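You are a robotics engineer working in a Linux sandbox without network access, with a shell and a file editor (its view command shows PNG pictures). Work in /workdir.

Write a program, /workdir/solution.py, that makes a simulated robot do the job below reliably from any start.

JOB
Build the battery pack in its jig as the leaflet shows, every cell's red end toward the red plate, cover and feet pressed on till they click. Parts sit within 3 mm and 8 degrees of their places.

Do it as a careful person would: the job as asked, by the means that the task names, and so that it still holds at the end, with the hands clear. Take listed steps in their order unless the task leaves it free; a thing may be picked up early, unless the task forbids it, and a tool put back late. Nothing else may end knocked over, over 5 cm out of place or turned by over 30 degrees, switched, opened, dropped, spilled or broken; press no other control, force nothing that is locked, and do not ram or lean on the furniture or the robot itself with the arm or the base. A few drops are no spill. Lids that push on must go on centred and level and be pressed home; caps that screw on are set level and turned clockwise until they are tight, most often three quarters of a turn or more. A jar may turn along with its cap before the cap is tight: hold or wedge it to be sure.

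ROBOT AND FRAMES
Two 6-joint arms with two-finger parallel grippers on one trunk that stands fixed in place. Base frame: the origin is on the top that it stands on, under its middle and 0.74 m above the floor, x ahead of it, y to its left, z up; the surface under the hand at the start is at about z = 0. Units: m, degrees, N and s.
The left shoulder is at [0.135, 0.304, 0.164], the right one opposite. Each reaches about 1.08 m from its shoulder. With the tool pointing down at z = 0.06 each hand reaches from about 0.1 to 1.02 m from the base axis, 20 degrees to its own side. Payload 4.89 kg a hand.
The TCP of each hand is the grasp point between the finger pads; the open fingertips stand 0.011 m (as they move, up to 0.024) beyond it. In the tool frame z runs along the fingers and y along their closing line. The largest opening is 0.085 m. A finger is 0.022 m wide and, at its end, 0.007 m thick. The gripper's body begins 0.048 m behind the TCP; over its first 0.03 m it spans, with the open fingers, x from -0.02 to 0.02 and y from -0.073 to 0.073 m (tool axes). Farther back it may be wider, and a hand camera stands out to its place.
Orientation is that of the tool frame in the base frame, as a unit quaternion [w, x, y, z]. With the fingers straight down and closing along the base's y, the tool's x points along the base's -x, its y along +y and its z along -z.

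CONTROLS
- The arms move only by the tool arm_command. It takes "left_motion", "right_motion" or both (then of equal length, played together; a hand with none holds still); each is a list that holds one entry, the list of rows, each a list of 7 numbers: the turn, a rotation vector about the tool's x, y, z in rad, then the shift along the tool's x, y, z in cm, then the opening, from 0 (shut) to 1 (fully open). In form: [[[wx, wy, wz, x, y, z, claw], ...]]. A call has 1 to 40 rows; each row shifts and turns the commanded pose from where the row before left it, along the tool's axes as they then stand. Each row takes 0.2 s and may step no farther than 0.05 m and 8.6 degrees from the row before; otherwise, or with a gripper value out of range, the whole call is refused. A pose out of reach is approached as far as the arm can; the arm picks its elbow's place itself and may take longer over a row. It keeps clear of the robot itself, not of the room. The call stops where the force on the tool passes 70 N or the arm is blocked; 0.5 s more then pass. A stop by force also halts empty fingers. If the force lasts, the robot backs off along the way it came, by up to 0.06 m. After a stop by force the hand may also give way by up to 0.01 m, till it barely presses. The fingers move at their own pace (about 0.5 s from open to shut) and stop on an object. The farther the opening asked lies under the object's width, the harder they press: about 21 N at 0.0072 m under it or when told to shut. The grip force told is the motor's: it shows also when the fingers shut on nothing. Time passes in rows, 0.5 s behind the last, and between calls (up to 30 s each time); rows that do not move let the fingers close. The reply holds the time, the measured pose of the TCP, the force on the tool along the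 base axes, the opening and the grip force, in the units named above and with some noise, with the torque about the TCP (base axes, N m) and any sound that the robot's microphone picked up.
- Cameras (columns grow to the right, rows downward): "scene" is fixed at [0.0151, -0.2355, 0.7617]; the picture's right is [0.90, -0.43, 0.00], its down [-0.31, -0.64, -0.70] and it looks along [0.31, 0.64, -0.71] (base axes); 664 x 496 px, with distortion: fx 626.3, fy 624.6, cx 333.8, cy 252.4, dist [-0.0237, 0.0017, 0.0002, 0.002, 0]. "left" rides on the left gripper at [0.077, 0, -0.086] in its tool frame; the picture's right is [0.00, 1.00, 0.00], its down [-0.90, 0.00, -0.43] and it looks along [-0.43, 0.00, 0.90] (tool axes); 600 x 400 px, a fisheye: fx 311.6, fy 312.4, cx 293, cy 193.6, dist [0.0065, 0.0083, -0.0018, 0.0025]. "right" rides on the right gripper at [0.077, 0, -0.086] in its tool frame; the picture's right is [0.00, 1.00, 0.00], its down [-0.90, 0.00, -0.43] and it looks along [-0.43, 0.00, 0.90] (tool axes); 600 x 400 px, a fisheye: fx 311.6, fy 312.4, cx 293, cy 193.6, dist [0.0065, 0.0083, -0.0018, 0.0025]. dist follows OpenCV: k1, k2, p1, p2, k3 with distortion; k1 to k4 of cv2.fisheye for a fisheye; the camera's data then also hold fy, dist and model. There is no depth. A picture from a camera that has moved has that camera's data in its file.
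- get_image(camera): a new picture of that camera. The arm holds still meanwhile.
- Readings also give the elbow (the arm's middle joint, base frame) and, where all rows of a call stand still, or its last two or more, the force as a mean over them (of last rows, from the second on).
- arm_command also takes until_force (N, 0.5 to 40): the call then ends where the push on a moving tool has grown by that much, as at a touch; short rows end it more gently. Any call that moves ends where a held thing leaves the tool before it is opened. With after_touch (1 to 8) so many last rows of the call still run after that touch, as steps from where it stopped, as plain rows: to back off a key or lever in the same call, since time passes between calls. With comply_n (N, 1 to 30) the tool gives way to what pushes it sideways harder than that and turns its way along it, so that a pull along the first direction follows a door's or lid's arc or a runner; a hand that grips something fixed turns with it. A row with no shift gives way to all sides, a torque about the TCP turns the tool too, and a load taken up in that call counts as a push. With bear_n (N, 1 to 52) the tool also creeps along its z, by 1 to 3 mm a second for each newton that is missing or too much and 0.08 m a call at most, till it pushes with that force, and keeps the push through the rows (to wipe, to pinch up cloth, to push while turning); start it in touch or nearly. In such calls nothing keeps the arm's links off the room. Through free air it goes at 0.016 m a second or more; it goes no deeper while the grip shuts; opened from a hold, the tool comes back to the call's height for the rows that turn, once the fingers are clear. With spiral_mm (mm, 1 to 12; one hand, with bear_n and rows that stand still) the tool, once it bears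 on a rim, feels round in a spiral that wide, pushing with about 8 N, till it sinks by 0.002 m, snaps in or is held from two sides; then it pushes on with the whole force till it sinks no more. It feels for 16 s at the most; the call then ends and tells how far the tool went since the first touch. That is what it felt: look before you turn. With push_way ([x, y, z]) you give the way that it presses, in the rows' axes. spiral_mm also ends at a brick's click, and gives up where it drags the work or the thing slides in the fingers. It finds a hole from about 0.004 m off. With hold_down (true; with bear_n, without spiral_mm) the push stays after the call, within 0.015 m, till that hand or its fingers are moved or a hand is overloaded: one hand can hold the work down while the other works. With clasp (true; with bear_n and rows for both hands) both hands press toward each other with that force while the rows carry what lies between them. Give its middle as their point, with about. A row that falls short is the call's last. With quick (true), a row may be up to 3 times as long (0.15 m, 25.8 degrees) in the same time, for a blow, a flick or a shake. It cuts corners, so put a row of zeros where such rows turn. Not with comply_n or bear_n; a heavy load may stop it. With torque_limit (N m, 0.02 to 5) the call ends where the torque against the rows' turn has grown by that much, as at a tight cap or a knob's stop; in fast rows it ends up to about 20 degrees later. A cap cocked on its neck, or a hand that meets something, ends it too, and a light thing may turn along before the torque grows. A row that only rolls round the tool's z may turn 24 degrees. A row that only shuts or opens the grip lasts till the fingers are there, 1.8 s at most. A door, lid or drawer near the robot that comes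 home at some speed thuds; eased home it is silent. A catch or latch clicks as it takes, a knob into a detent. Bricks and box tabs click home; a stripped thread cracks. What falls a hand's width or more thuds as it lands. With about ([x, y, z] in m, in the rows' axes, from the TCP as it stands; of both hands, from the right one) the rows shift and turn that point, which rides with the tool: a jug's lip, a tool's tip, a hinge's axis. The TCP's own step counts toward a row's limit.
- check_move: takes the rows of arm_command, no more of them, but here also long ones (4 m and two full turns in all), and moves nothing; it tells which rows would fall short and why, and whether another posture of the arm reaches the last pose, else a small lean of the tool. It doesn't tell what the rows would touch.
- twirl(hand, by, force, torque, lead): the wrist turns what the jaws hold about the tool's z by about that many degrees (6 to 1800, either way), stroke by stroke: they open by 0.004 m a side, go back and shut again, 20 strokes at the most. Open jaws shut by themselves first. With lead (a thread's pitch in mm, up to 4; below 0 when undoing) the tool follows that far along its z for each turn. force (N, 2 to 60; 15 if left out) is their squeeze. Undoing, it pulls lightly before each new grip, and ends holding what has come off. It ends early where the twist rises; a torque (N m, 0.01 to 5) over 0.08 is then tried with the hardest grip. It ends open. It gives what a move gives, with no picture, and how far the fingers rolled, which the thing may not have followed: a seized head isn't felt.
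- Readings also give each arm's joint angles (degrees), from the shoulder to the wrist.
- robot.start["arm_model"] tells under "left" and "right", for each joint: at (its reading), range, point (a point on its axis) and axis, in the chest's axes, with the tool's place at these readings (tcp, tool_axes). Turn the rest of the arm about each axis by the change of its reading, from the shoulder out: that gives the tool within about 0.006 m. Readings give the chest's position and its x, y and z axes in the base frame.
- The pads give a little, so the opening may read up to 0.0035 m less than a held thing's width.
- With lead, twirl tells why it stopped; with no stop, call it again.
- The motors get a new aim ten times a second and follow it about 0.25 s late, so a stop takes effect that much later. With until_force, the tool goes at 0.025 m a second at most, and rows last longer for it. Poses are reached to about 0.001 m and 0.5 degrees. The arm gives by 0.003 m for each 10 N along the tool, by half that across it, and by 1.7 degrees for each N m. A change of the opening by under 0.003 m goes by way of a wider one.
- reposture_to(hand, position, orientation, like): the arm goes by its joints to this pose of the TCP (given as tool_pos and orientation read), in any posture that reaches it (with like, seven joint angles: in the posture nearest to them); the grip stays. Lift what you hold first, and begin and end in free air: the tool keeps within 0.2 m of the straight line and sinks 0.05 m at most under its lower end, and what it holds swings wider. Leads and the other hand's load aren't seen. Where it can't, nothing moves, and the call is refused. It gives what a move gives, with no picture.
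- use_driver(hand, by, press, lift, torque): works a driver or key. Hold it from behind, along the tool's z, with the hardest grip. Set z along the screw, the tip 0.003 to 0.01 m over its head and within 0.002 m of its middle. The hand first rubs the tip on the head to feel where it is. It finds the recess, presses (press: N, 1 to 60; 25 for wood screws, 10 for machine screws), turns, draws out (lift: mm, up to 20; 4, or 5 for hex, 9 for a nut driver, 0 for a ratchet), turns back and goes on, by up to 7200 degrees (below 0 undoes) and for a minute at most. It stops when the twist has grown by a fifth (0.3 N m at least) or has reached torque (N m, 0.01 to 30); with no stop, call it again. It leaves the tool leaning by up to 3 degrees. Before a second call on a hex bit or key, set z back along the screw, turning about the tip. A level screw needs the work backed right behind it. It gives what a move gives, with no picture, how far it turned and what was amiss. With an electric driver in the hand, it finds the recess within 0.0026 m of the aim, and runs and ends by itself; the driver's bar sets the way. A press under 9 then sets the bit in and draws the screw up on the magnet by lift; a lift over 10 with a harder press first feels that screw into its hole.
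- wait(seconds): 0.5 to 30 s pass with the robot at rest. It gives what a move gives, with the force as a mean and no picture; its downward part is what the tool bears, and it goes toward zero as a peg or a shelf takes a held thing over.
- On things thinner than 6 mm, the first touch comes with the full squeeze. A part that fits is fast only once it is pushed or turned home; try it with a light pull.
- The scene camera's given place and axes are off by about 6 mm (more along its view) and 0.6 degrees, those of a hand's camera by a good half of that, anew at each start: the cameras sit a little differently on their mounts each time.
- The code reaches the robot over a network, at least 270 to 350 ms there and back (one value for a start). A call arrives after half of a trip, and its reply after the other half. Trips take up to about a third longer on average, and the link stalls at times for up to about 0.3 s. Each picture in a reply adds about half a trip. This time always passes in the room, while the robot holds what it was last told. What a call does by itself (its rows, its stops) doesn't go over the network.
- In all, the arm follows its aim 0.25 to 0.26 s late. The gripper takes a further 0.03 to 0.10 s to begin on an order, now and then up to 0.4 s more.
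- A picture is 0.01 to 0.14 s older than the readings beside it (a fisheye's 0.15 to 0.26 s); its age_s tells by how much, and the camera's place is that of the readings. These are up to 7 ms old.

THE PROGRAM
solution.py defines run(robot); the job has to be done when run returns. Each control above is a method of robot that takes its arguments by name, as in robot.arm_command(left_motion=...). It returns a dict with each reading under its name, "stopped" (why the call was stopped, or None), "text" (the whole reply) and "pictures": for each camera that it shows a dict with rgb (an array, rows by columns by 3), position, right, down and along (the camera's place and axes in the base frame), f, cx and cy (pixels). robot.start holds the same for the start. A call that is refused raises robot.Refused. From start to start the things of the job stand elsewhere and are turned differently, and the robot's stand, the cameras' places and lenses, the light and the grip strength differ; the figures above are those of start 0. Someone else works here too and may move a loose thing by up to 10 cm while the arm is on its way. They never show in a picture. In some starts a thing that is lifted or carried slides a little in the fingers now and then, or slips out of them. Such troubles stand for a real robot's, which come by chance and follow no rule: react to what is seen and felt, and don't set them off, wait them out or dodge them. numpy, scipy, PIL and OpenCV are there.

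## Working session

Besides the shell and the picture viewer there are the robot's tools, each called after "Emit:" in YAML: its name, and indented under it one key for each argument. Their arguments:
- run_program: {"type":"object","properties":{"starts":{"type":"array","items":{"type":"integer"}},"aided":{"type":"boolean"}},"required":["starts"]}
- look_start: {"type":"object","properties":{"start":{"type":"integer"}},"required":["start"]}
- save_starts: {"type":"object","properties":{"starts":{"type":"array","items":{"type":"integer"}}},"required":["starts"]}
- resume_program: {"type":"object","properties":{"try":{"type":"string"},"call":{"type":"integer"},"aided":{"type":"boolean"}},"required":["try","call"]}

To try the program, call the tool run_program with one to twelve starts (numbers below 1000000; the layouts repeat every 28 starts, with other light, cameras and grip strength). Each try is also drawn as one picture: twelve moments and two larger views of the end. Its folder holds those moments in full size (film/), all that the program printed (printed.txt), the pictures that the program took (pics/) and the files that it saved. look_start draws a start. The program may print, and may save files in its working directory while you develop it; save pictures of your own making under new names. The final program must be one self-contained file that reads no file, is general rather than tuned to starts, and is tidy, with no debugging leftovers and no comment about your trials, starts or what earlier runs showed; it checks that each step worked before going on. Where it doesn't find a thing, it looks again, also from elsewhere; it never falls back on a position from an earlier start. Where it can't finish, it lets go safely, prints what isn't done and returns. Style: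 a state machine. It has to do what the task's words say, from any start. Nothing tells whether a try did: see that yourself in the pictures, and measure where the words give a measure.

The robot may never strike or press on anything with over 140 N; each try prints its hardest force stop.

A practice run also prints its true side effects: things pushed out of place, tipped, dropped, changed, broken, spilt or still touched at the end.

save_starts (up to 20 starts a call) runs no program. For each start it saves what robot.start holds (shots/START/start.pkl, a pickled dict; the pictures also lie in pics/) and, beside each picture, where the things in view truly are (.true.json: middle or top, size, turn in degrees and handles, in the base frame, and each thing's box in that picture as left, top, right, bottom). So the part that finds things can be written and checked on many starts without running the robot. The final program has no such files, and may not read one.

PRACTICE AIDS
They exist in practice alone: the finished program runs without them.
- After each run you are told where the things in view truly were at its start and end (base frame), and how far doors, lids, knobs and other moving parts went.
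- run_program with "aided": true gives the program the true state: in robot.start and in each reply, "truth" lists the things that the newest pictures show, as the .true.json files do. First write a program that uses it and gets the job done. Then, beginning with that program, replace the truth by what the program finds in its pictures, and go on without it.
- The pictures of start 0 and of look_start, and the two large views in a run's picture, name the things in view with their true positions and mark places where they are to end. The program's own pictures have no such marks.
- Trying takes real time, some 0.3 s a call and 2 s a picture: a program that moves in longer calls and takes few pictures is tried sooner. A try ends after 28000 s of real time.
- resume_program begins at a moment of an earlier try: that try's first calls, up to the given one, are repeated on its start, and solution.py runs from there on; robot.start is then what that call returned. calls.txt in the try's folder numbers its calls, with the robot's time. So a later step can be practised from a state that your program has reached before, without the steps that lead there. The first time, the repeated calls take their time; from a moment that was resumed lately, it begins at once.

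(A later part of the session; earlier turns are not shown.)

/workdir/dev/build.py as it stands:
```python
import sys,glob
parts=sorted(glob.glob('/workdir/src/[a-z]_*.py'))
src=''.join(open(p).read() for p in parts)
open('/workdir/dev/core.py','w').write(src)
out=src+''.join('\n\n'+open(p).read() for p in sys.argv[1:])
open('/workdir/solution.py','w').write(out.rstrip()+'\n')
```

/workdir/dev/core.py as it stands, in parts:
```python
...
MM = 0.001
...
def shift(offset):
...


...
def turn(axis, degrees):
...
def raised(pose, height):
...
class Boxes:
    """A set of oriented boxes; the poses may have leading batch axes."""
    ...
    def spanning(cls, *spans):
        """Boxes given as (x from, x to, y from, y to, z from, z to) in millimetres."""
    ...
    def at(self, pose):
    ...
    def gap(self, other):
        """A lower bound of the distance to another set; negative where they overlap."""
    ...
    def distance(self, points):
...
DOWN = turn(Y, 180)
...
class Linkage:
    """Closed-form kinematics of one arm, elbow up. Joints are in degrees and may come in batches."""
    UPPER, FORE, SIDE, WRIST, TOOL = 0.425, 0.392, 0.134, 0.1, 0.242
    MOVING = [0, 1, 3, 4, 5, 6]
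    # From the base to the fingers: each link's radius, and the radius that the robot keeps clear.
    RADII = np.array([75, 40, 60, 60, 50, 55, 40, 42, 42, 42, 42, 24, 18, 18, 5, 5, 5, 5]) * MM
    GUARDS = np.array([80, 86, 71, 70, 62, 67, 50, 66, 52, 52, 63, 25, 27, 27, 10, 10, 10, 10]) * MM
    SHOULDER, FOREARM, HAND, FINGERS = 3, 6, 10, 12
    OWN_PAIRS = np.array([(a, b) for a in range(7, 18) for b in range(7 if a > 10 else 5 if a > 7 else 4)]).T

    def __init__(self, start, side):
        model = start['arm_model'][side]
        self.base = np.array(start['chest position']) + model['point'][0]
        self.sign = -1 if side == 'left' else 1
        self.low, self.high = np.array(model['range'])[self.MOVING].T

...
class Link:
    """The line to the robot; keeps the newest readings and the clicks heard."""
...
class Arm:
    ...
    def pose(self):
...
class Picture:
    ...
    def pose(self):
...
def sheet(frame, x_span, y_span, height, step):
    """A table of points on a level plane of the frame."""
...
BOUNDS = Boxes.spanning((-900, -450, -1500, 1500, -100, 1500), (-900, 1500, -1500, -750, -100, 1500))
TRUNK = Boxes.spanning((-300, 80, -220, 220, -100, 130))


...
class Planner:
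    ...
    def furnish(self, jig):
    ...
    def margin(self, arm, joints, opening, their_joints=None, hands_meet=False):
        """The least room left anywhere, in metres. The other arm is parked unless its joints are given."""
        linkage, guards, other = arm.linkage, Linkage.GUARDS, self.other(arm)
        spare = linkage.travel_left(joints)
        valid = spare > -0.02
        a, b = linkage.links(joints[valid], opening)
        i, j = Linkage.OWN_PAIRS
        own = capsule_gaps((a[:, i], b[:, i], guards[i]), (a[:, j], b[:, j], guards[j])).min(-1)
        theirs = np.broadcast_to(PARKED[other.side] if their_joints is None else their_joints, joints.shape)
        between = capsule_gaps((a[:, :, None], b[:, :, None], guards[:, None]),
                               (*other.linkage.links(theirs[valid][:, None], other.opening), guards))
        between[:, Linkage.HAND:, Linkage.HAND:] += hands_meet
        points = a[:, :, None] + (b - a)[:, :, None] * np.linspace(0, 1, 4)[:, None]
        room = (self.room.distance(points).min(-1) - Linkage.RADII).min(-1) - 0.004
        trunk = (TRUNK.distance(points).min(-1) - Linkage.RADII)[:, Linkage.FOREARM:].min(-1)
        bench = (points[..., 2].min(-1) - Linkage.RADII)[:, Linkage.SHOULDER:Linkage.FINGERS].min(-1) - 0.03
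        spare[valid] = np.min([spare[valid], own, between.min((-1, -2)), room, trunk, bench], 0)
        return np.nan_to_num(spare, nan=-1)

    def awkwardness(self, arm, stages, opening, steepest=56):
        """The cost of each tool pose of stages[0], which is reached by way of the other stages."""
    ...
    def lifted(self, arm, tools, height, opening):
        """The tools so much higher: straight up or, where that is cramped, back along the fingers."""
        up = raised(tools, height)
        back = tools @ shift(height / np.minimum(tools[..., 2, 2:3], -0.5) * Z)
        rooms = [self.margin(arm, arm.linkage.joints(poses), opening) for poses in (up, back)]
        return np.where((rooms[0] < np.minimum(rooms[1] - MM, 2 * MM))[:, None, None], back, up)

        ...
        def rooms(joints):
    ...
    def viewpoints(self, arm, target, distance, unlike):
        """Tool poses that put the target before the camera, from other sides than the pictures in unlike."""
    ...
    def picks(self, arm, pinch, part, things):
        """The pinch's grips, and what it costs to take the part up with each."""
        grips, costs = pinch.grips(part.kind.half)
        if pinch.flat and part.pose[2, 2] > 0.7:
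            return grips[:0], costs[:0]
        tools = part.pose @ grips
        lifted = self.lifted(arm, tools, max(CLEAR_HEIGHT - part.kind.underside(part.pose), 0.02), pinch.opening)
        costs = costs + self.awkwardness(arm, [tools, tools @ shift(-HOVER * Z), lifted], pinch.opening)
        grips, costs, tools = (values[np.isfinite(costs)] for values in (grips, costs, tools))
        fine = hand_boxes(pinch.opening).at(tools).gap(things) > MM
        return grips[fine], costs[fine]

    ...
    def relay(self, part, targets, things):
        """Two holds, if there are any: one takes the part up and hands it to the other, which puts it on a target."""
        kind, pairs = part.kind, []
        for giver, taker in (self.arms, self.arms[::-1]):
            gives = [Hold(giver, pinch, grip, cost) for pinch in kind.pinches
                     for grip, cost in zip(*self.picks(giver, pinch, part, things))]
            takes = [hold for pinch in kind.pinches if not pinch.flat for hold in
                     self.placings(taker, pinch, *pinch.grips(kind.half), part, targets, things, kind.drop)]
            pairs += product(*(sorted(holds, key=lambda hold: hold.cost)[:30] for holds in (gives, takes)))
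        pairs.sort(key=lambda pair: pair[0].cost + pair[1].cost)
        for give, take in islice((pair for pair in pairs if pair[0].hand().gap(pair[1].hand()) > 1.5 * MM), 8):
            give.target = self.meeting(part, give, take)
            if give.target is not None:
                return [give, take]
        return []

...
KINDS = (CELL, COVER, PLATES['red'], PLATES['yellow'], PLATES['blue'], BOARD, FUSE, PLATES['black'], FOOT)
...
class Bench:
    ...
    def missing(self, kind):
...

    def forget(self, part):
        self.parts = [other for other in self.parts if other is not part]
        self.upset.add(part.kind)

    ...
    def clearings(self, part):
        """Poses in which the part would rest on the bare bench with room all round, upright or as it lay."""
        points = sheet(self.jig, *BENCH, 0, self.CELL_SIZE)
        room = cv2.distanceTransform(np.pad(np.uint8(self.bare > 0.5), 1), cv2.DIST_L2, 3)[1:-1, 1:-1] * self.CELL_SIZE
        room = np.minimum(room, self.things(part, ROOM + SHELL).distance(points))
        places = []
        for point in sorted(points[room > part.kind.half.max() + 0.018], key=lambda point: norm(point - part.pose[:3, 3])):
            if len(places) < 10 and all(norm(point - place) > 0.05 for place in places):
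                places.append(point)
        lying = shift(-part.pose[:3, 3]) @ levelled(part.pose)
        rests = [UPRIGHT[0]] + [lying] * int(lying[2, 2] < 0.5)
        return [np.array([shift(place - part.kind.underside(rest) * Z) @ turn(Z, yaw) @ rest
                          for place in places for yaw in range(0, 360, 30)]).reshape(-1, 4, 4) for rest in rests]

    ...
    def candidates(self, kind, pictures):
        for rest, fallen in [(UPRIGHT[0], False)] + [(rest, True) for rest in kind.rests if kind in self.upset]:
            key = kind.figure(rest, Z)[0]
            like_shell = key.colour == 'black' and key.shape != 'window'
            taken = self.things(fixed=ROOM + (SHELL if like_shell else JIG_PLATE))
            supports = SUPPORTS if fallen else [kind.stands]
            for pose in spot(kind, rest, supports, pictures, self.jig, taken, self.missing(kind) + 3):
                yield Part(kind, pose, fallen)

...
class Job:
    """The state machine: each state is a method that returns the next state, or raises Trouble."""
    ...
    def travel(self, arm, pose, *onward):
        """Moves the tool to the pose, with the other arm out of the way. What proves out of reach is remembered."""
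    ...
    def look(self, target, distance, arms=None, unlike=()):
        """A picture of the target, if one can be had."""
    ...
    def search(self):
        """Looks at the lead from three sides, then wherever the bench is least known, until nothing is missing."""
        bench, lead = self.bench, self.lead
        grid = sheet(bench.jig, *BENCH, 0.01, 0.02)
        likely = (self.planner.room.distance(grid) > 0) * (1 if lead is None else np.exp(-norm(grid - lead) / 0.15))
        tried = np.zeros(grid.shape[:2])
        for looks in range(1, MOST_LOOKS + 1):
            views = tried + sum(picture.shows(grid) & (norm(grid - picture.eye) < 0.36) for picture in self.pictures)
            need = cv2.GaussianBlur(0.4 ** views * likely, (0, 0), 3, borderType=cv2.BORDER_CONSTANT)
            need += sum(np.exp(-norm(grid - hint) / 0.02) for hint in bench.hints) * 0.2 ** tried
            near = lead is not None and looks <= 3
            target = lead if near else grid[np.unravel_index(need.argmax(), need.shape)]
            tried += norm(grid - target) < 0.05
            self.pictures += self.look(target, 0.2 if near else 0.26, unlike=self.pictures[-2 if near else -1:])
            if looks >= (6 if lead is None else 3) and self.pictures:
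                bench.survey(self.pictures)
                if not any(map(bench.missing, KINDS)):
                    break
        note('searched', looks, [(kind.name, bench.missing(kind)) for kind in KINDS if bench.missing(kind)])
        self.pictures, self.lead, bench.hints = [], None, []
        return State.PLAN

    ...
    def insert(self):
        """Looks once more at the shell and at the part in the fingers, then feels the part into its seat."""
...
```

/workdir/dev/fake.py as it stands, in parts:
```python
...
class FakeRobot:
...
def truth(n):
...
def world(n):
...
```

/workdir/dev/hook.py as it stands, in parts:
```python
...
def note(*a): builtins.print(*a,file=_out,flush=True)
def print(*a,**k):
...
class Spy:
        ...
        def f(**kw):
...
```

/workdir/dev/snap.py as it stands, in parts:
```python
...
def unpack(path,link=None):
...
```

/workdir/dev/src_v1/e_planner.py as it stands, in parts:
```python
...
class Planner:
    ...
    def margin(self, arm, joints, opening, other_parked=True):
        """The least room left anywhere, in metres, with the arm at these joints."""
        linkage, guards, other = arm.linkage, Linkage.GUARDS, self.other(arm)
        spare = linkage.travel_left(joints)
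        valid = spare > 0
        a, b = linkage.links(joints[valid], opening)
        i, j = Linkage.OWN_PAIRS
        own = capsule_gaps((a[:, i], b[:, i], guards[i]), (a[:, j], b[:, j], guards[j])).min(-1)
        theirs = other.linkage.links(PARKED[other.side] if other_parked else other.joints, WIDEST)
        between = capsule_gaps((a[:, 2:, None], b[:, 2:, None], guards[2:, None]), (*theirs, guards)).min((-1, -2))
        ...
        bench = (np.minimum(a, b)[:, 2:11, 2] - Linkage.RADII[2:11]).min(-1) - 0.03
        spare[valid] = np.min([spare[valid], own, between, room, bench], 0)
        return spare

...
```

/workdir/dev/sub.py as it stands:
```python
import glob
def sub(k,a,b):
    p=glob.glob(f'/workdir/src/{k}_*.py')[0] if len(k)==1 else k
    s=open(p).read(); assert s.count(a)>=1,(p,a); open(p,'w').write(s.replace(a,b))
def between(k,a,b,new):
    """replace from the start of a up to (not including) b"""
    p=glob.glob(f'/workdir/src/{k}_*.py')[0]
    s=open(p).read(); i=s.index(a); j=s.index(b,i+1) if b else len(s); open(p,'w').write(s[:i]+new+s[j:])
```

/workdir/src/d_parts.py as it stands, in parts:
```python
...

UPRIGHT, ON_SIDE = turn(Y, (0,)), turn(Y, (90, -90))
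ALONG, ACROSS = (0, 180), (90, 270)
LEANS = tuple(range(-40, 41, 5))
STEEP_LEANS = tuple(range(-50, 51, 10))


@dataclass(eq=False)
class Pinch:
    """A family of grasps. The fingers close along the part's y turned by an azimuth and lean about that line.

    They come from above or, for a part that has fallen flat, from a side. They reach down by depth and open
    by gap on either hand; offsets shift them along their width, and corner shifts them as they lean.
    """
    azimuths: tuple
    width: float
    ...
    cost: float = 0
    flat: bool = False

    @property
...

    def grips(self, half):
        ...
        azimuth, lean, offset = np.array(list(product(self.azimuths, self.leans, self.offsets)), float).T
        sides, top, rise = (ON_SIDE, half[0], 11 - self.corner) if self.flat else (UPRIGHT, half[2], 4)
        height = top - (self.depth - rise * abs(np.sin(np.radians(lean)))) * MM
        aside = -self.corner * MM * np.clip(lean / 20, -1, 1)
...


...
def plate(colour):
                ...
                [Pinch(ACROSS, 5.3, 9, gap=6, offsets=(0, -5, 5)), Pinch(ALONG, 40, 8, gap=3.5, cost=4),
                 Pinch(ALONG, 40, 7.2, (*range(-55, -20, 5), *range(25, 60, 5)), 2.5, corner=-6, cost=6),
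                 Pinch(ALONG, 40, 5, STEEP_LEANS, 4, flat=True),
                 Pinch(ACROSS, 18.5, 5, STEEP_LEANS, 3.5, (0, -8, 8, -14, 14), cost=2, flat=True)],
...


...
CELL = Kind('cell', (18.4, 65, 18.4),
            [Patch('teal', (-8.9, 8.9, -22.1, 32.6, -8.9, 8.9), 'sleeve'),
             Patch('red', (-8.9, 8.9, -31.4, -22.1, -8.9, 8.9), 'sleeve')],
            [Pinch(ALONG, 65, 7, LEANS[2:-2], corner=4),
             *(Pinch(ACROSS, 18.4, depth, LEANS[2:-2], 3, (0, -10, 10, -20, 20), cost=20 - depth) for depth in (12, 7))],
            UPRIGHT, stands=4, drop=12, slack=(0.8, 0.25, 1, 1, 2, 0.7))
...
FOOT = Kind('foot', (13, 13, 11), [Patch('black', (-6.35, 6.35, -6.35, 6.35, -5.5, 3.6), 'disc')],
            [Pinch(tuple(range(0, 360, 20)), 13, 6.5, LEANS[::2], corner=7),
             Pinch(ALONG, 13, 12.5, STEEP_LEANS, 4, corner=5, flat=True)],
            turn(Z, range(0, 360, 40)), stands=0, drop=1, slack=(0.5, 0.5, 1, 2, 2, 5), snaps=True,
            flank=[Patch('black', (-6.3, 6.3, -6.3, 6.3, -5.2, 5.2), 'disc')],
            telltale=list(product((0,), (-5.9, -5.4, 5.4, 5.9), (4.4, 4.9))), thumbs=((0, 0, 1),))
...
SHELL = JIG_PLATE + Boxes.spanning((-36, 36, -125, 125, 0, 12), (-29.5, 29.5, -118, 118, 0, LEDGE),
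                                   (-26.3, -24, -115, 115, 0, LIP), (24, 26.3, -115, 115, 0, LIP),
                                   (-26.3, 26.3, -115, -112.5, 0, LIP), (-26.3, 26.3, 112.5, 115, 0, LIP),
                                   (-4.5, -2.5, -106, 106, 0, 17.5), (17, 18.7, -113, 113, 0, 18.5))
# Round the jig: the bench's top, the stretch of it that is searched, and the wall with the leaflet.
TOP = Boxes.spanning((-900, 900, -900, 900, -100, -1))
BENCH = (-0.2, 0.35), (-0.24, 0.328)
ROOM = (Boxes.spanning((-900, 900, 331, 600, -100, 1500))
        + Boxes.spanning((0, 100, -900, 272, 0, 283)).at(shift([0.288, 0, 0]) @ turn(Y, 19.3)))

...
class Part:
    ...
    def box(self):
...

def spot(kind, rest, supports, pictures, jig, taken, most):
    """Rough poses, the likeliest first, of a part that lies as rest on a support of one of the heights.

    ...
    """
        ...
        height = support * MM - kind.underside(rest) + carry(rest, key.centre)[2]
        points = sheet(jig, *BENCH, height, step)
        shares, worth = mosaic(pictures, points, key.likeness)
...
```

View /workdir/runs/028_start48/film.png

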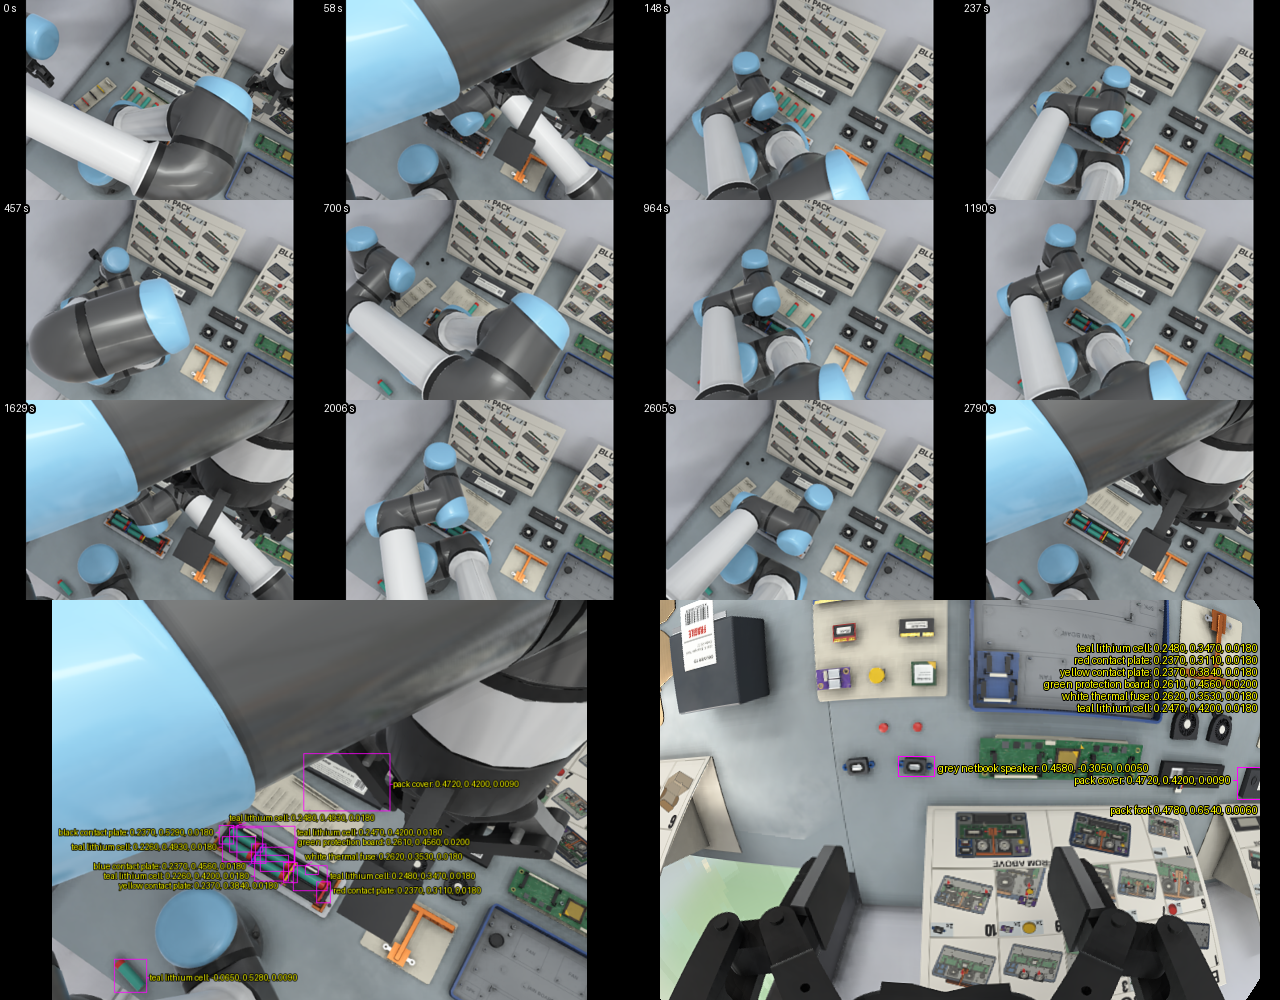

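```bash
cd /workdir; cat runs/028_start48/out.txt | cut -c1-220 | tail -60; python3 - <<'E'
import sys; sys.path.insert(0,'dev')
from fake import *
for n in (0,20):
    for t in truth(n): print(n,t['name'],t['centre'],t.get('size'))
E
```

```text
  press -6.1 clicks 0
!! PRESS: the front cell 1 is not in its seat
searched 20 [('cell', 1)]
  press -4.7 clicks 0
  press -4.7 clicks 0
!! PRESS: the front cell 1 is not in its seat
searched 20 [('cell', 1)]
front cell 1 left pinch 0 cost 4.4 drop 9.0 ['Seat']
  hover [-0.1  0.3 -0.7] 1.0 0.97 [('teal lit', [-1, 0, 0], 0, -6.0)]
  w 0.0648 in hand [ 0.5  0.1 -0.   1.3 -1.  -2.7] 0.76 0.8 0.8 jig 2 [0. 0.] [('teal lit', [-1, 0, 0], 0, -90.0)]
  feel 9.0 [0.2 0.2 8.8] clicks 0
  press -0.5 clicks 0
  press -0.5 clicks 0
  seated [ 0.5 -0.   0.1  0.4  0.1 -1.2] 0.12 0.94 [('teal lit', [0, 0, 0], 3, -90.0)]
  seated [  0.6  -0.3  -0.1 -18.5   0.2  -0.6] 0.51 0.91 [('teal lit', [0, 0, 0], 3, -90.0)]
  press -6.1 clicks 0
  press -6.1 clicks 0
!! PRESS: the front cell 2 is not in its seat
searched 20 [('cell', 1)]
  press -5.6 clicks 0
  press -5.6 clicks 0
!! PRESS: the front cell 2 is not in its seat
searched 20 [('cell', 1)]
front cell 2 right pinch 0 cost 2.9 drop 8.0 ['Seat']
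  hover [-0.3  0.3  2.2] 1.0 0.88 [('teal lit', [0, 0, 0], 0, -6.0)]
  w 0.0647 in hand [-0.7 -0.8  0.6 -2.  -0.8  1.8] 0.76 0.95 0.95 jig 3 [-0.1  0.1] [('teal lit', [0, 0, -1], 0, -90.0)]
  feel 8.0 [-0.2 -0.2  8.8] clicks 0
  press 3.5 clicks 0
   end 1.4
   end 5.5
  press -0.4 clicks 0
  seated [ -0.5  -0.3  -0.9 -16.3  -0.3   0.5] 0.69 0.92 [('teal lit', [0, 0, 0], 7, -90.0)]
  press -5.3 clicks 0
  press -5.3 clicks 0
!! PRESS: the front cell 3 is not in its seat
searched 20 [('cell', 1)]
  press -6.1 clicks 0
  press -6.1 clicks 0
!! PRESS: the front cell 3 is not in its seat
searched 20 [('cell', 1)]
!! PLAN: the front cell 3 was not found
searched 20 [('cell', 1)]
  press -6.4 clicks 0
  press -6.4 clicks 0
!! PRESS: the front cell 3 is not in its seat
searched 20 [('cell', 1)]
  press -5.5 clicks 0
  press -5.5 clicks 0
!! PRESS: the front cell 3 is not in its seat
searched 20 [('cell', 1)]
!! PLAN: the front cell 3 was not found
searched 20 [('cell', 1)]
  press -6.1 clicks 0
  press -6.1 clicks 0
!! PRESS: the front cell 3 is not in its seat
searched 20 [('cell', 1)]
  press -5.2 clicks 0
  press -5.2 clicks 0
!! PRESS: the front cell 3 is not in its seat
!! Not done: front cell 3, cover, foot 1, foot 2.
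0 black contact plate [0.273, 0.422, 0.013] [0.005, 0.04, 0.018]
0 blue contact plate [0.194, 0.43, 0.013] [0.005, 0.04, 0.018]
0 yellow contact plate [0.313, 0.418, 0.013] [0.005, 0.04, 0.018]
0 red contact plate [0.233, 0.426, 0.013] [0.005, 0.04, 0.018]
0 green protection board [0.391, 0.225, 0.016] [0.13, 0.004, 0.023]
0 white thermal fuse [0.353, 0.414, 0.013] [0.024, 0.004, 0.018]
0 teal lithium cell [0.324, 0.317, 0.013] [0.065, 0.018, 0.018]
0 teal lithium cell [0.327, 0.278, 0.013] [0.065, 0.018, 0.018]
0 teal lithium cell [0.331, 0.239, 0.013] [0.065, 0.018, 0.018]
0 teal lithium cell [0.334, 0.2, 0.013] [0.065, 0.018, 0.018]
0 teal lithium cell [0.338, 0.161, 0.013] [0.065, 0.018, 0.018]
0 teal lithium cell [0.341, 0.123, 0.013] [0.065, 0.018, 0.018]
0 pack cover [0.472, 0.194, 0.009] [0.236, 0.059, 0.017]
0 pack foot [0.497, 0.338, 0.006] [0.013, 0.013, 0.011]
0 pack foot [0.395, 0.528, 0.006] [0.013, 0.013, 0.011]
0 battery leaflet [0.622, 0.255, 0.133] [0.42, 0.193, 0.265]
20 black contact plate [0.273, 0.657, 0.013] [0.005, 0.04, 0.018]
20 blue contact plate [0.196, 0.677, 0.013] [0.005, 0.04, 0.018]
20 yellow contact plate [0.312, 0.647, 0.013] [0.005, 0.04, 0.018]
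20 red contact plate [0.234, 0.667, 0.013] [0.005, 0.04, 0.018]
20 green protection board [0.405, 0.432, 0.016] [0.13, 0.004, 0.023]
20 white thermal fuse [0.351, 0.637, 0.013] [0.024, 0.004, 0.018]
20 teal lithium cell [0.356, 0.535, 0.013] [0.065, 0.018, 0.018]
20 teal lithium cell [0.352, 0.496, 0.013] [0.065, 0.018, 0.018]
20 teal lithium cell [0.348, 0.457, 0.013] [0.065, 0.018, 0.018]
20 teal lithium cell [0.344, 0.419, 0.013] [0.065, 0.018, 0.018]
20 teal lithium cell [0.34, 0.38, 0.013] [0.065, 0.018, 0.018]
20 teal lithium cell [0.336, 0.341, 0.013] [0.065, 0.018, 0.018]
20 pack cover [0.472, 0.42, 0.009] [0.236, 0.059, 0.017]
20 pack foot [0.43, 0.699, 0.006] [0.013, 0.013, 0.011]
20 pack foot [0.478, 0.654, 0.006] [0.013, 0.013, 0.011]
20 contact rack [0.273, 0.657, 0.005] [0.064, 0.196, 0.01]
```

```bash
cd /workdir; grep -n -B6 -A6 'between the fingers' runs/028_start48/out.txt | cut -c1-200 | head -60; grep -n -B8 -A2 'RECOVER' runs/028_start48/log.txt | cut -c1-260 | head -50; cat dev/drops.py | head -30
```

```text
164-137 arm_command {'left_motion': 2} t 253.9 pos [0.2053, 0.6732, 0.0365] F [0.0, 0.3, 0.2] w 0.0469 0.0 None []
165-138 arm_command {'left_motion': 3} t 255.5 pos [0.2053, 0.6731, 0.0364] F [-0.1, 0.6, -0.1] w 0.0397 29.6 None []
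166-139 arm_command {'left_motion': 7} t 257.7 pos [0.2052, 0.673, 0.0774] F [-0.7, 0.1, -0.1] w 0.0397 30.0 None []
167-== 139 CARRY blue plate cpu 22
168-140 check_move {'left_motion': 40} left hand would fall short: row 34, 35, 36, 37, 38, 39, 40 (row 34: the arm would meet the robot's body; short by 0.007 m and 9.0 degrees; no clear posture reaches the last pose from here; it does wit
169-141 check_move {'left_motion': 40} left hand would fall short: row 40 (row 40: the arm would meet the robot's body; short by 0.036 m and 0.0 degrees; another posture of the arm reaches the last pose)
170-142 check_move {'left_motion': 39} left hand would fall short: row 39 (row 39: the arm would meet the robot's body; short by 0.036 m and 0.0 degrees; another posture of the arm reaches the last pose)
171-143 check_move {'left_motion': 39} left hand would fall short: row 39 (row 39: the arm would meet the robot's body; short by 0.036 m and 0.0 degrees; another posture of the arm reaches the last pose)
172:== 143 RECOVER blue plate cpu 23
173-144 arm_command {'left_motion': 1} t 260.5 pos [0.2053, 0.673, 0.0777] F [0.2, 0.4, -0.8] w 0.0397 30.1 None []
174-== 144 CARRY blue plate cpu 23
--
439-== 362 GRASP front cell 1 cpu 34
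440-363 arm_command {'left_motion': 4} t 617.9 pos [0.3533, 0.5034, 0.0508] F [0.0, 0.9, 0.2] w 0.0751 0.1 None []
441-364 arm_command {'left_motion': 4, 'until_force': 6} t 619.5 pos [0.3523, 0.4983, 0.0351] F [0.2, -0.2, -0.1] w 0.0751 0.2 None []
442-365 arm_command {'left_motion': 3} t 621.1 pos [0.3523, 0.4985, 0.0354] F [-0.4, -0.5, 3.3] w 0.0647 29.5 None []
443-366 arm_command {'left_motion': 7} t 623.3 pos [0.3521, 0.4991, 0.0767] F [-0.5, -0.3, -0.9] w 0.0647 29.9 None []
444-== 366 CARRY front cell 1 cpu 34
445-367 check_move {'left_motion': 15} every row is in reach
446-368 arm_command {'left_motion': 16} t 627.5 pos [0.2278, 0.4938, 0.0789] F [0.3, -1.1, 0.3] w 0.0001 24.5 stopped in row 16 (left hand): the held thing left the tool; the commanded pose is now the measured one ['stopped in row 16 (left hand): the held thin
447:== 368 RECOVER front cell 1 cpu 34
448-369 arm_command {'left_motion': 3} t 629.3 pos [0.2278, 0.4938, 0.0787] F [-0.8, 0.6, 0.9] w 0.0685 0.0 None []
449-== 369 SEARCH front cell 1 cpu 34
--
509-429 get_image {'camera': 'left'} 
510-== 429 PLAN front cell 1 cpu 85
511-== 429 PRESS front cell 1 cpu 85
512-430 check_move {'left_motion': 9} every row is in reach
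513-431 arm_command {'left_motion': 10} t 789.6 pos [0.2225, 0.4931, 0.0713] F [-0.1, -0.2, 0.1] w 0.0 17.0 None []
514-432 arm_command {'left_motion': 1} t 790.6 pos [0.2225, 0.4929, 0.0656] F [-1.2, 0.1, 0.3] w 0.0 17.1 None []
515-433 arm_command {'left_motion': 10, 'until_force': 6} t 793.4 pos [0.2226, 0.4925, 0.0472] F [0.9, 0.0, 0.4] w 0.0 17.3 None []
516-434 arm_command {'left_motion': 5} t 795.2 pos [0.2231, 0.4925, 0.0712] F [-0.2, 0.1, -0.2] w 0.0 18.0 None []
517:== 434 RECOVER front cell 1 cpu 85
518-435 arm_command {'left_motion': 1} t 796.2 pos [0.223, 0.4925, 0.071] F [0.3, -0.5, -0.4] w 0.0 17.6 None []
519-== 435 SEARCH front cell 1 cpu 85
--
580-496 get_image {'camera': 'left'} 
581-== 496 PLAN front cell 1 cpu 139
582-== 496 PRESS front cell 1 cpu 139
583-497 check_move {'left_motion': 5} every row is in reach
584-498 arm_command {'left_motion': 6} t 963.3 pos [0.2254, 0.491, 0.0701] F [0.1, -0.5, 0.8] w 0.0002 22.1 None []
585-499 arm_command {'left_motion': 1} t 964.3 pos [0.2247, 0.4919, 0.0663] F [1.5, 0.1, 0.4] w 0.0002 21.9 None []
586-500 arm_command {'left_motion': 10, 'until_force': 6} t 967.1 pos [0.2229, 0.4916, 0.0486] F [0.2, 0.1, 0.0] w 0.0002 21.6 None []
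587-501 arm_command {'left_motion': 5} t 968.9 pos [0.2228, 0.4926, 0.071] F [0.1, 0.2, -0.4] w 0.0002 21.4 None []
588:== 501 RECOVER front cell 1 cpu 140
589-502 arm_command {'left_motion': 1} t 969.9 pos [0.2229, 0.4926, 0.072] F [0.0, 0.4, 0.2] w 0.0002 22.7 None []
590-== 502 SEARCH front cell 1 cpu 140
--
683-588 get_image {'camera': 'left'} 
684-== 588 PLAN front cell 2 cpu 199
KEY=lambda kind:{CELL:'lithium',COVER:'pack cover',FOOT:'pack foot',BOARD:'protection',FUSE:'thermal'}.get(kind,kind.name.split()[0]+' contact')
def drop_now(job,rng,mode):
    """practice only: lets the part go somewhere along the carry"""
    t=job.transfer; arm=t.arm; kind=t.part.kind
    place=t.target@t.grip; goal=raised(place,CLEAR_HEIGHT-(t.target[2,3]-kind.half[2]))
    job.park(job.planner.other(arm)); poses=job.planner.route(arm,arm.linkage.joints(goal))[:34]
    k={'lift':0,'way':int(rng.integers(1,max(len(poses)-1,2))),'seat':len(poses)+2}[mode]
    poses=([arm.aim]*3 if mode=='lift' else (poses+[poses[-1]]*5)[:k+3])
    rows=arm.rows(poses); c=float(np.interp((t.pinch.width+8)*MM,*CLAW_WIDTHS))
    for r in rows[k:]: r[6]=c
    job.link.call('arm_command',**{f'{arm.side}_motion':[rows]}); arm.aim=arm.pose
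    arm.opening=0; arm.play([arm.aim],2,free=False)
```

```bash
cd /workdir/dev; cp -r ../src src_v2; python3 - <<'E'
from sub import *
# 1 lifting
sub('e',"np.minimum(rooms[1] - MM, 2 * MM)","np.minimum(rooms[1] - MM, 12 * MM)")
# 2 faces
sub('d',"UPRIGHT, ON_SIDE = turn(Y, (0,)), turn(Y, (90, -90))","UPRIGHT, ON_SIDE, INVERTED = turn(Y, (0,)), turn(Y, (90, -90)), turn(Y, (180,))")
sub('d',"""    They come from above or, for a part that has fallen flat, from a side. They reach down by depth and open
    by gap on either hand; offsets shift them along their width, and corner shifts them as they lean.""",
"""    They come from the top or, for a part that has fallen, from other faces. They reach down by depth and open
    by gap on either hand; offsets shift them along their width, and corner shifts them as they lean.""")
sub('d',"    flat: bool = False\n","    faces: np.ndarray = None\n")
sub('d',"""        sides, top, rise = (ON_SIDE, half[0], 11 - self.corner) if self.flat else (UPRIGHT, half[2], 4)
""","""        sides, rise = (UPRIGHT, 4) if self.faces is None else (self.faces, 11 - self.corner)
        top = abs(sides[0, :3, 2]) @ half
""")
sub('d',"flat=True","faces=ON_SIDE")
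sub('d',"""             Pinch(ALONG, 13, 12.5, STEEP_LEANS, 4, corner=5, faces=ON_SIDE)],""",
"""             Pinch(ALONG, 13, 12.5, STEEP_LEANS, 4, corner=5, faces=ON_SIDE),
             Pinch(ALONG, 13, 10.5, STEEP_LEANS, 4, corner=5, faces=INVERTED)],""")
sub('e',"if pinch.flat and part.pose[2, 2] > 0.7:","if pinch.faces is not None and (part.pose @ pinch.faces)[:, 2, 2].max() < 0.7:")
sub('e',"for pinch in kind.pinches if not pinch.flat for hold in","for pinch in kind.pinches if pinch.faces is None for hold in")
sub('f',"""upright or as it lay.\"\"\"""","""upright or on its side.\"\"\"""")
sub('f',"""        rests = [UPRIGHT[0]] + [lying] * int(lying[2, 2] < 0.5)
""","""        rests = [UPRIGHT[0], *(ON_SIDE if lying[2, 2] < -0.5 else [lying] if lying[2, 2] < 0.5 else [])]
""")
# 3 wide search
sub('d',"""# Round the jig: the bench's top, the stretch of it that is searched, and the wall with the leaflet.""",
"""# Round the jig: the bench's top, the stretches of it where parts lie and where they may roll, the wall and the leaflet.""")
sub('d',"BENCH = (-0.2, 0.35), (-0.24, 0.328)\n","BENCH = (-0.2, 0.35), (-0.24, 0.328)\nWHOLE_BENCH = (-0.5, 0.35), (-0.36, 0.328)\n")
sub('d',"def spot(kind, rest, supports, pictures, jig, taken, most):","def spot(kind, rest, supports, pictures, jig, stretch, taken, most):")
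sub('d',"points = sheet(jig, *BENCH, height, step)","points = sheet(jig, *stretch, height, step)")
sub('f',"spot(kind, rest, supports, pictures, self.jig, taken, self.missing(kind) + 3)","spot(kind, rest, supports, pictures, self.jig, self.stretch(kind), taken, self.missing(kind) + 3)")
sub('f',"""    def forget(self, part):""","""    def stretch(self, *kinds):
        \"\"\"Where to look for parts of these kinds.\"\"\"
        return WHOLE_BENCH if self.upset & {CELL, FOOT} & set(kinds) else BENCH

    def forget(self, part):""")
sub('g',"grid = sheet(bench.jig, *BENCH, 0.01, 0.02)","grid = sheet(bench.jig, *bench.stretch(*filter(bench.missing, KINDS)), 0.01, 0.02)")
sub('d',"""            [Pinch(ALONG, 65, 7, LEANS[2:-2], corner=4),
             *(Pinch(ACROSS, 18.4, depth, LEANS[2:-2], 3, (0, -10, 10, -20, 20), cost=20 - depth) for depth in (12, 7))],""",
"""            [Pinch(ALONG, 65, 7, LEANS[2:-2], corner=4), Pinch(ALONG, 65, 12, SLANTS, corner=4, cost=4),
             *(Pinch(ACROSS, 18.4, depth, LEANS[2:-2], 3, (0, -10, 10, -20, 20), cost=20 - depth) for depth in (12, 7)),
             Pinch(ACROSS, 18.4, 12, SLANTS, 3, (0, -15, 15), cost=13)],""")
sub('d',"STEEP_LEANS = tuple(range(-50, 51, 10))\n","STEEP_LEANS = tuple(range(-50, 51, 10))\nSLANTS = (*range(-55, -20, 5), *range(25, 60, 5))\n")
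sub('d',"Pinch(ALONG, 40, 7.2, (*range(-55, -20, 5), *range(25, 60, 5)), 2.5,","Pinch(ALONG, 40, 7.2, SLANTS, 2.5,")
E
python3 build.py snap.py hook.py; cat > m1.py <<'E'
from fake import *
n=int(sys.argv[1]); 
if len(sys.argv)>2: core.TRUNK=Boxes.spanning((-3000, -2900, -220, 220, -100, 130))
job=Job(FakeRobot(n)); J,parts=world(n); job.planner.furnish(J); b=job.bench; b.jig=J; b.parts=[]; P=job.planner
things=b.things()
print('base',[a.linkage.base for a in job.arms])
ys=np.arange(J[1,3]+0.3,J[1,3]-0.37,-0.06)
print('      ',*['%5.2f'%y for y in ys])
for x in np.arange(0.52,-0.27,-0.06):
    row=[]
    for y in ys:
        s=''
        for yw in (0,45,90,135):
            part=Part(CELL,shift([x,y,0.0092])@turn(Z,yw),True)
            if part.box.gap(SHELL.at(J))<0: s+=' '; continue
            c='.'
            for k,p in enumerate(CELL.pinches):
                if any(len(P.picks(a,p,part,things)[0]) for a in job.arms): c=str(k); break
            s+=c
        v=any(P.viewpoints(a,np.array([x,y,0.01]),0.26,[]) for a in job.arms)
        row.append(s+(' ' if v else '!'))
    print('%5.2f '%x,*row,flush=True)
E
(time python3 m1.py 0 t > m1a.txt) 2>&1 | grep real & (python3 m1.py 20 t > m1b.txt); wait; cat m1a.txt m1b.txt
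```

```text
real	0m56.871s
base [array([0.0599, 0.4201, 0.1641]), array([ 0.0599, -0.4199,  0.1641])]
        0.52  0.46  0.40  0.34  0.28  0.22  0.16  0.10  0.04 -0.02 -0.08 -0.14
 0.52  ...2  ..42  0.22  0222  0222  0222  0222  0222  0222  0222  0222  0222 
 0.46  2.02  1000  0000  0000  0000  0000  0000  0000  0000  0000  0000  0000 
 0.40  2.02  0000  0000  0000  0000  0000  0000  0000  0000  0000  0000  0000 
 0.34  2202  0000  0000  0000  0000  0000  0000  0000  0000  0000  0000  0000 
 0.28  2202  0000  0000                                0000  0000  0000  0000 
 0.22  220.  0000  0000                                0000  0000  0000  0000 
 0.16  .2..  022.  022.  0220  0000  0000  0000  0000  0000  0000  0000  0000 
 0.10  ....  ....  ....  42..  1100  0000  0000  0000  0000  0000  0000  0000 
 0.04  ....! ....! ....! 4..4! 4111  0100  0000  0000  0000  0000  0000  0000 
-0.02  ....! ....! ....! 4114! 4111! 2001  0000  0000  0000  0000  0000  0000 
-0.08  ....! ....! 4...  4114  2111  0001  0000  0000  0000  0000  0000  0000 
-0.14  ...4! ...4! 4114  1113  1001  0000  0000  0000  0000  0000  0000  0000 
-0.20  ...2  .1.4  4112  1011  0000  0000  0000  0000  0000  0000  0000  0000 
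-0.26  ....  40.2  4012  0001  0000  0000  0000  0000  0000  0000  0000  0000 
base [array([0.06  , 0.4201, 0.1641]), array([ 0.06  , -0.4199,  0.1641])]
        0.72  0.66  0.60  0.54  0.48  0.42  0.36  0.30  0.24  0.18  0.12  0.06
 0.52  ...2  0322  0222  0222  0222  0222  0222  0222  0222  0222  0222  0222 
 0.46  2202  0000  0000  0000  0000  0000  0000  0000  0000  0000  0000  0000 
 0.40  2202  0000  0000  0000  0000  0000  0000  0000  0000  0000  0000  0000 
 0.34  2202  0000  0000  0000  0000  0000  0000  0000  0000  0000  0000  0000 
 0.28  2202  0000  0000                                0000  0000  0000  0000 
 0.22  2202  0000  0000                                0000  0000  0000  0000 
 0.16  2202  0000  0000  0002  0.22  022.  0220  0100  0000  0000  0000  0000 
 0.10  2202  0000  1000  2002  ....  ....  .3..  2100  0000  0000  0000  0000 
 0.04  2202  0000  1000  2100  ....  ....! ....  2001  1000  0000  0000  0000 
-0.02  2202  0000  0000  2200  42.1  1.2.  4022  1002  0000  0000  0000  0000 
-0.08  2202  0000  0000  2100  2111  0022  0012  0002  0000  0000  0000  0000 
-0.14  2202  0000  0000  2100  2001  0002  0000  0000  0000  0000  0000  0000 
-0.20  2202  0000  0000  2000  2001  0000  0000  0000  0000  0000  0000  0000 
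-0.26  2202  0000  0000  2000  2000  0000  0000  0000  0000  0000  0000  0000 
```

```bash
cd /workdir/dev; python3 - <<'E'
from sub import *
sub('e',"TRUNK = Boxes.spanning((-300, 80, -220, 220, -100, 130))\n","")
sub('e',"        trunk = (TRUNK.distance(points).min(-1) - Linkage.RADII)[:, Linkage.FOREARM:].min(-1)\n","")
sub('e',"room, trunk, bench]","room, bench]")
sub('b',"SHOULDER, FOREARM, HAND, FINGERS = 3, 6, 10, 12","SHOULDER, HAND, FINGERS = 3, 10, 12")
E
grep -n FOREARM ../src/*; ls ../runs/028_start31/snap | sort -n | head -12
cat > x.py <<'E'
RESUME='/workdir/runs/028_start31/snap/'+[f for f in sorted(os.listdir('/workdir/runs/028_start31/snap'),key=lambda f:int(f.split('_')[0])) if 'PLAN' in f][0]
def run(robot):
    spy=Spy(robot); link=Link(spy); job,state,link.clicks,_=unpack(RESUME,link); L,R=job.arms; P=job.planner
    for t in ((0.05,0.1),(0.05,-0.1),(-0.1,0.15),(-0.1,-0.1),(-0.22,0.1)):
        p=job.look(np.array([*t,0.0]),0.33); note(t,len(p),job.arm.side,spy.n)
    for arm in (R,L):
        for t in ((0.05,0.1),(0.0,0.0),(-0.1,0.15),(-0.05,0.25),(-0.22,0.1)):
            poses=shift([*t,0.03])@turn(Z,np.arange(0,360,30))@DOWN
            c=P.awkwardness(arm,[poses,raised(poses,0.2)],0.03)
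            if np.isfinite(c.min()):
                p=poses[c.argmin()]; note(arm.side,t,job.travel(arm,raised(p,0.2),p))
            else: note(arm.side,t,'none')
E
python3 build.py snap.py hook.py x.py 2>&1; cd ..; python3 dev/build.py dev/snap.py dev/hook.py dev/x.py; grep -m3 PLAN runs/028_start31/log.txt
```

```text
0_CALIBRATE.pkl
0_FIND_JIG.pkl
34_SEARCH.pkl
58_APPROACH.pkl
58_PLAN.pkl
62_GRASP.pkl
66_CARRY.pkl
68_INSERT.pkl
77_PRESS.pkl
82_APPROACH.pkl
82_CHECK.pkl
82_PLAN.pkl
== 58 PLAN black plate cpu 24
== 82 PLAN red plate cpu 25
== 105 PLAN yellow plate cpu 26
```

Emit:
resume_program:
  try: "028_start31"
  call: 58
  aided: true

```text
start 31: the program ran to its end; ended at 179 s after 113 calls; force stops 0; side effects: none; picture: runs/029_start31/film.png
truly, at the start (base frame, m): black contact plate middle [0.341, 0.459, 0.013], turned 20.0 degrees; blue contact plate middle [0.266, 0.431, 0.013], turned 20.0 degrees; yellow contact plate middle [0.378, 0.473, 0.013], turned 20.0 degrees; red contact plate middle [0.303, 0.445, 0.013], turned 20.0 degrees; green protection board middle [0.409, 0.225, 0.016], turned -92.0 degrees; white thermal fuse middle [0.416, 0.487, 0.013], turned -70.0 degrees; teal lithium cell middle [0.354, 0.325, 0.013], turned -2.0 degrees; teal lithium cell middle [0.352, 0.286, 0.013], turned -2.0 degrees; teal lithium cell middle [0.351, 0.247, 0.013], turned 178.0 degrees; teal lithium cell middle [0.349, 0.208, 0.013], turned -2.0 degrees; teal lithium cell middle [0.347, 0.169, 0.013], turned 178.0 degrees; teal lithium cell middle [0.346, 0.13, 0.013], turned -2.0 degrees; pack cover middle [0.473, 0.215, 0.009], turned -91.0 degrees; pack foot middle [0.496, 0.376, 0.006], turned -100.0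 degrees; pack foot middle [0.486, 0.502, 0.006], turned -89.0 degrees; slim netbook battery middle [0.467, -0.055, 0.006], turned -90.0 degrees
truly, at the end (base frame, m): black contact plate middle [0.341, 0.459, 0.013], turned 20.0 degrees; blue contact plate middle [0.266, 0.431, 0.013], turned 20.0 degrees; yellow contact plate middle [0.378, 0.473, 0.013], turned 20.0 degrees; red contact plate middle [0.303, 0.445, 0.013], turned 20.0 degrees; green protection board middle [0.409, 0.225, 0.016], turned -92.0 degrees; white thermal fuse middle [0.416, 0.487, 0.013], turned -70.0 degrees; teal lithium cell middle [0.354, 0.325, 0.013], turned -2.0 degrees; teal lithium cell middle [0.352, 0.286, 0.013], turned -2.0 degrees; teal lithium cell middle [0.351, 0.247, 0.013], turned 178.0 degrees; teal lithium cell middle [0.349, 0.208, 0.013], turned -2.0 degrees; teal lithium cell middle [0.347, 0.169, 0.013], turned 178.0 degrees; teal lithium cell middle [0.346, 0.13, 0.013], turned -2.0 degrees; pack cover middle [0.473, 0.215, 0.009], turned -91.0 degrees; pack foot middle [0.496, 0.376, 0.006], turned -100.0 degrees; pack foot middle [0.486, 0.502, 0.006], turned -89.0 degrees; green main board middle [0.445, -0.3, 0.018], turned -90.0 degrees
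```

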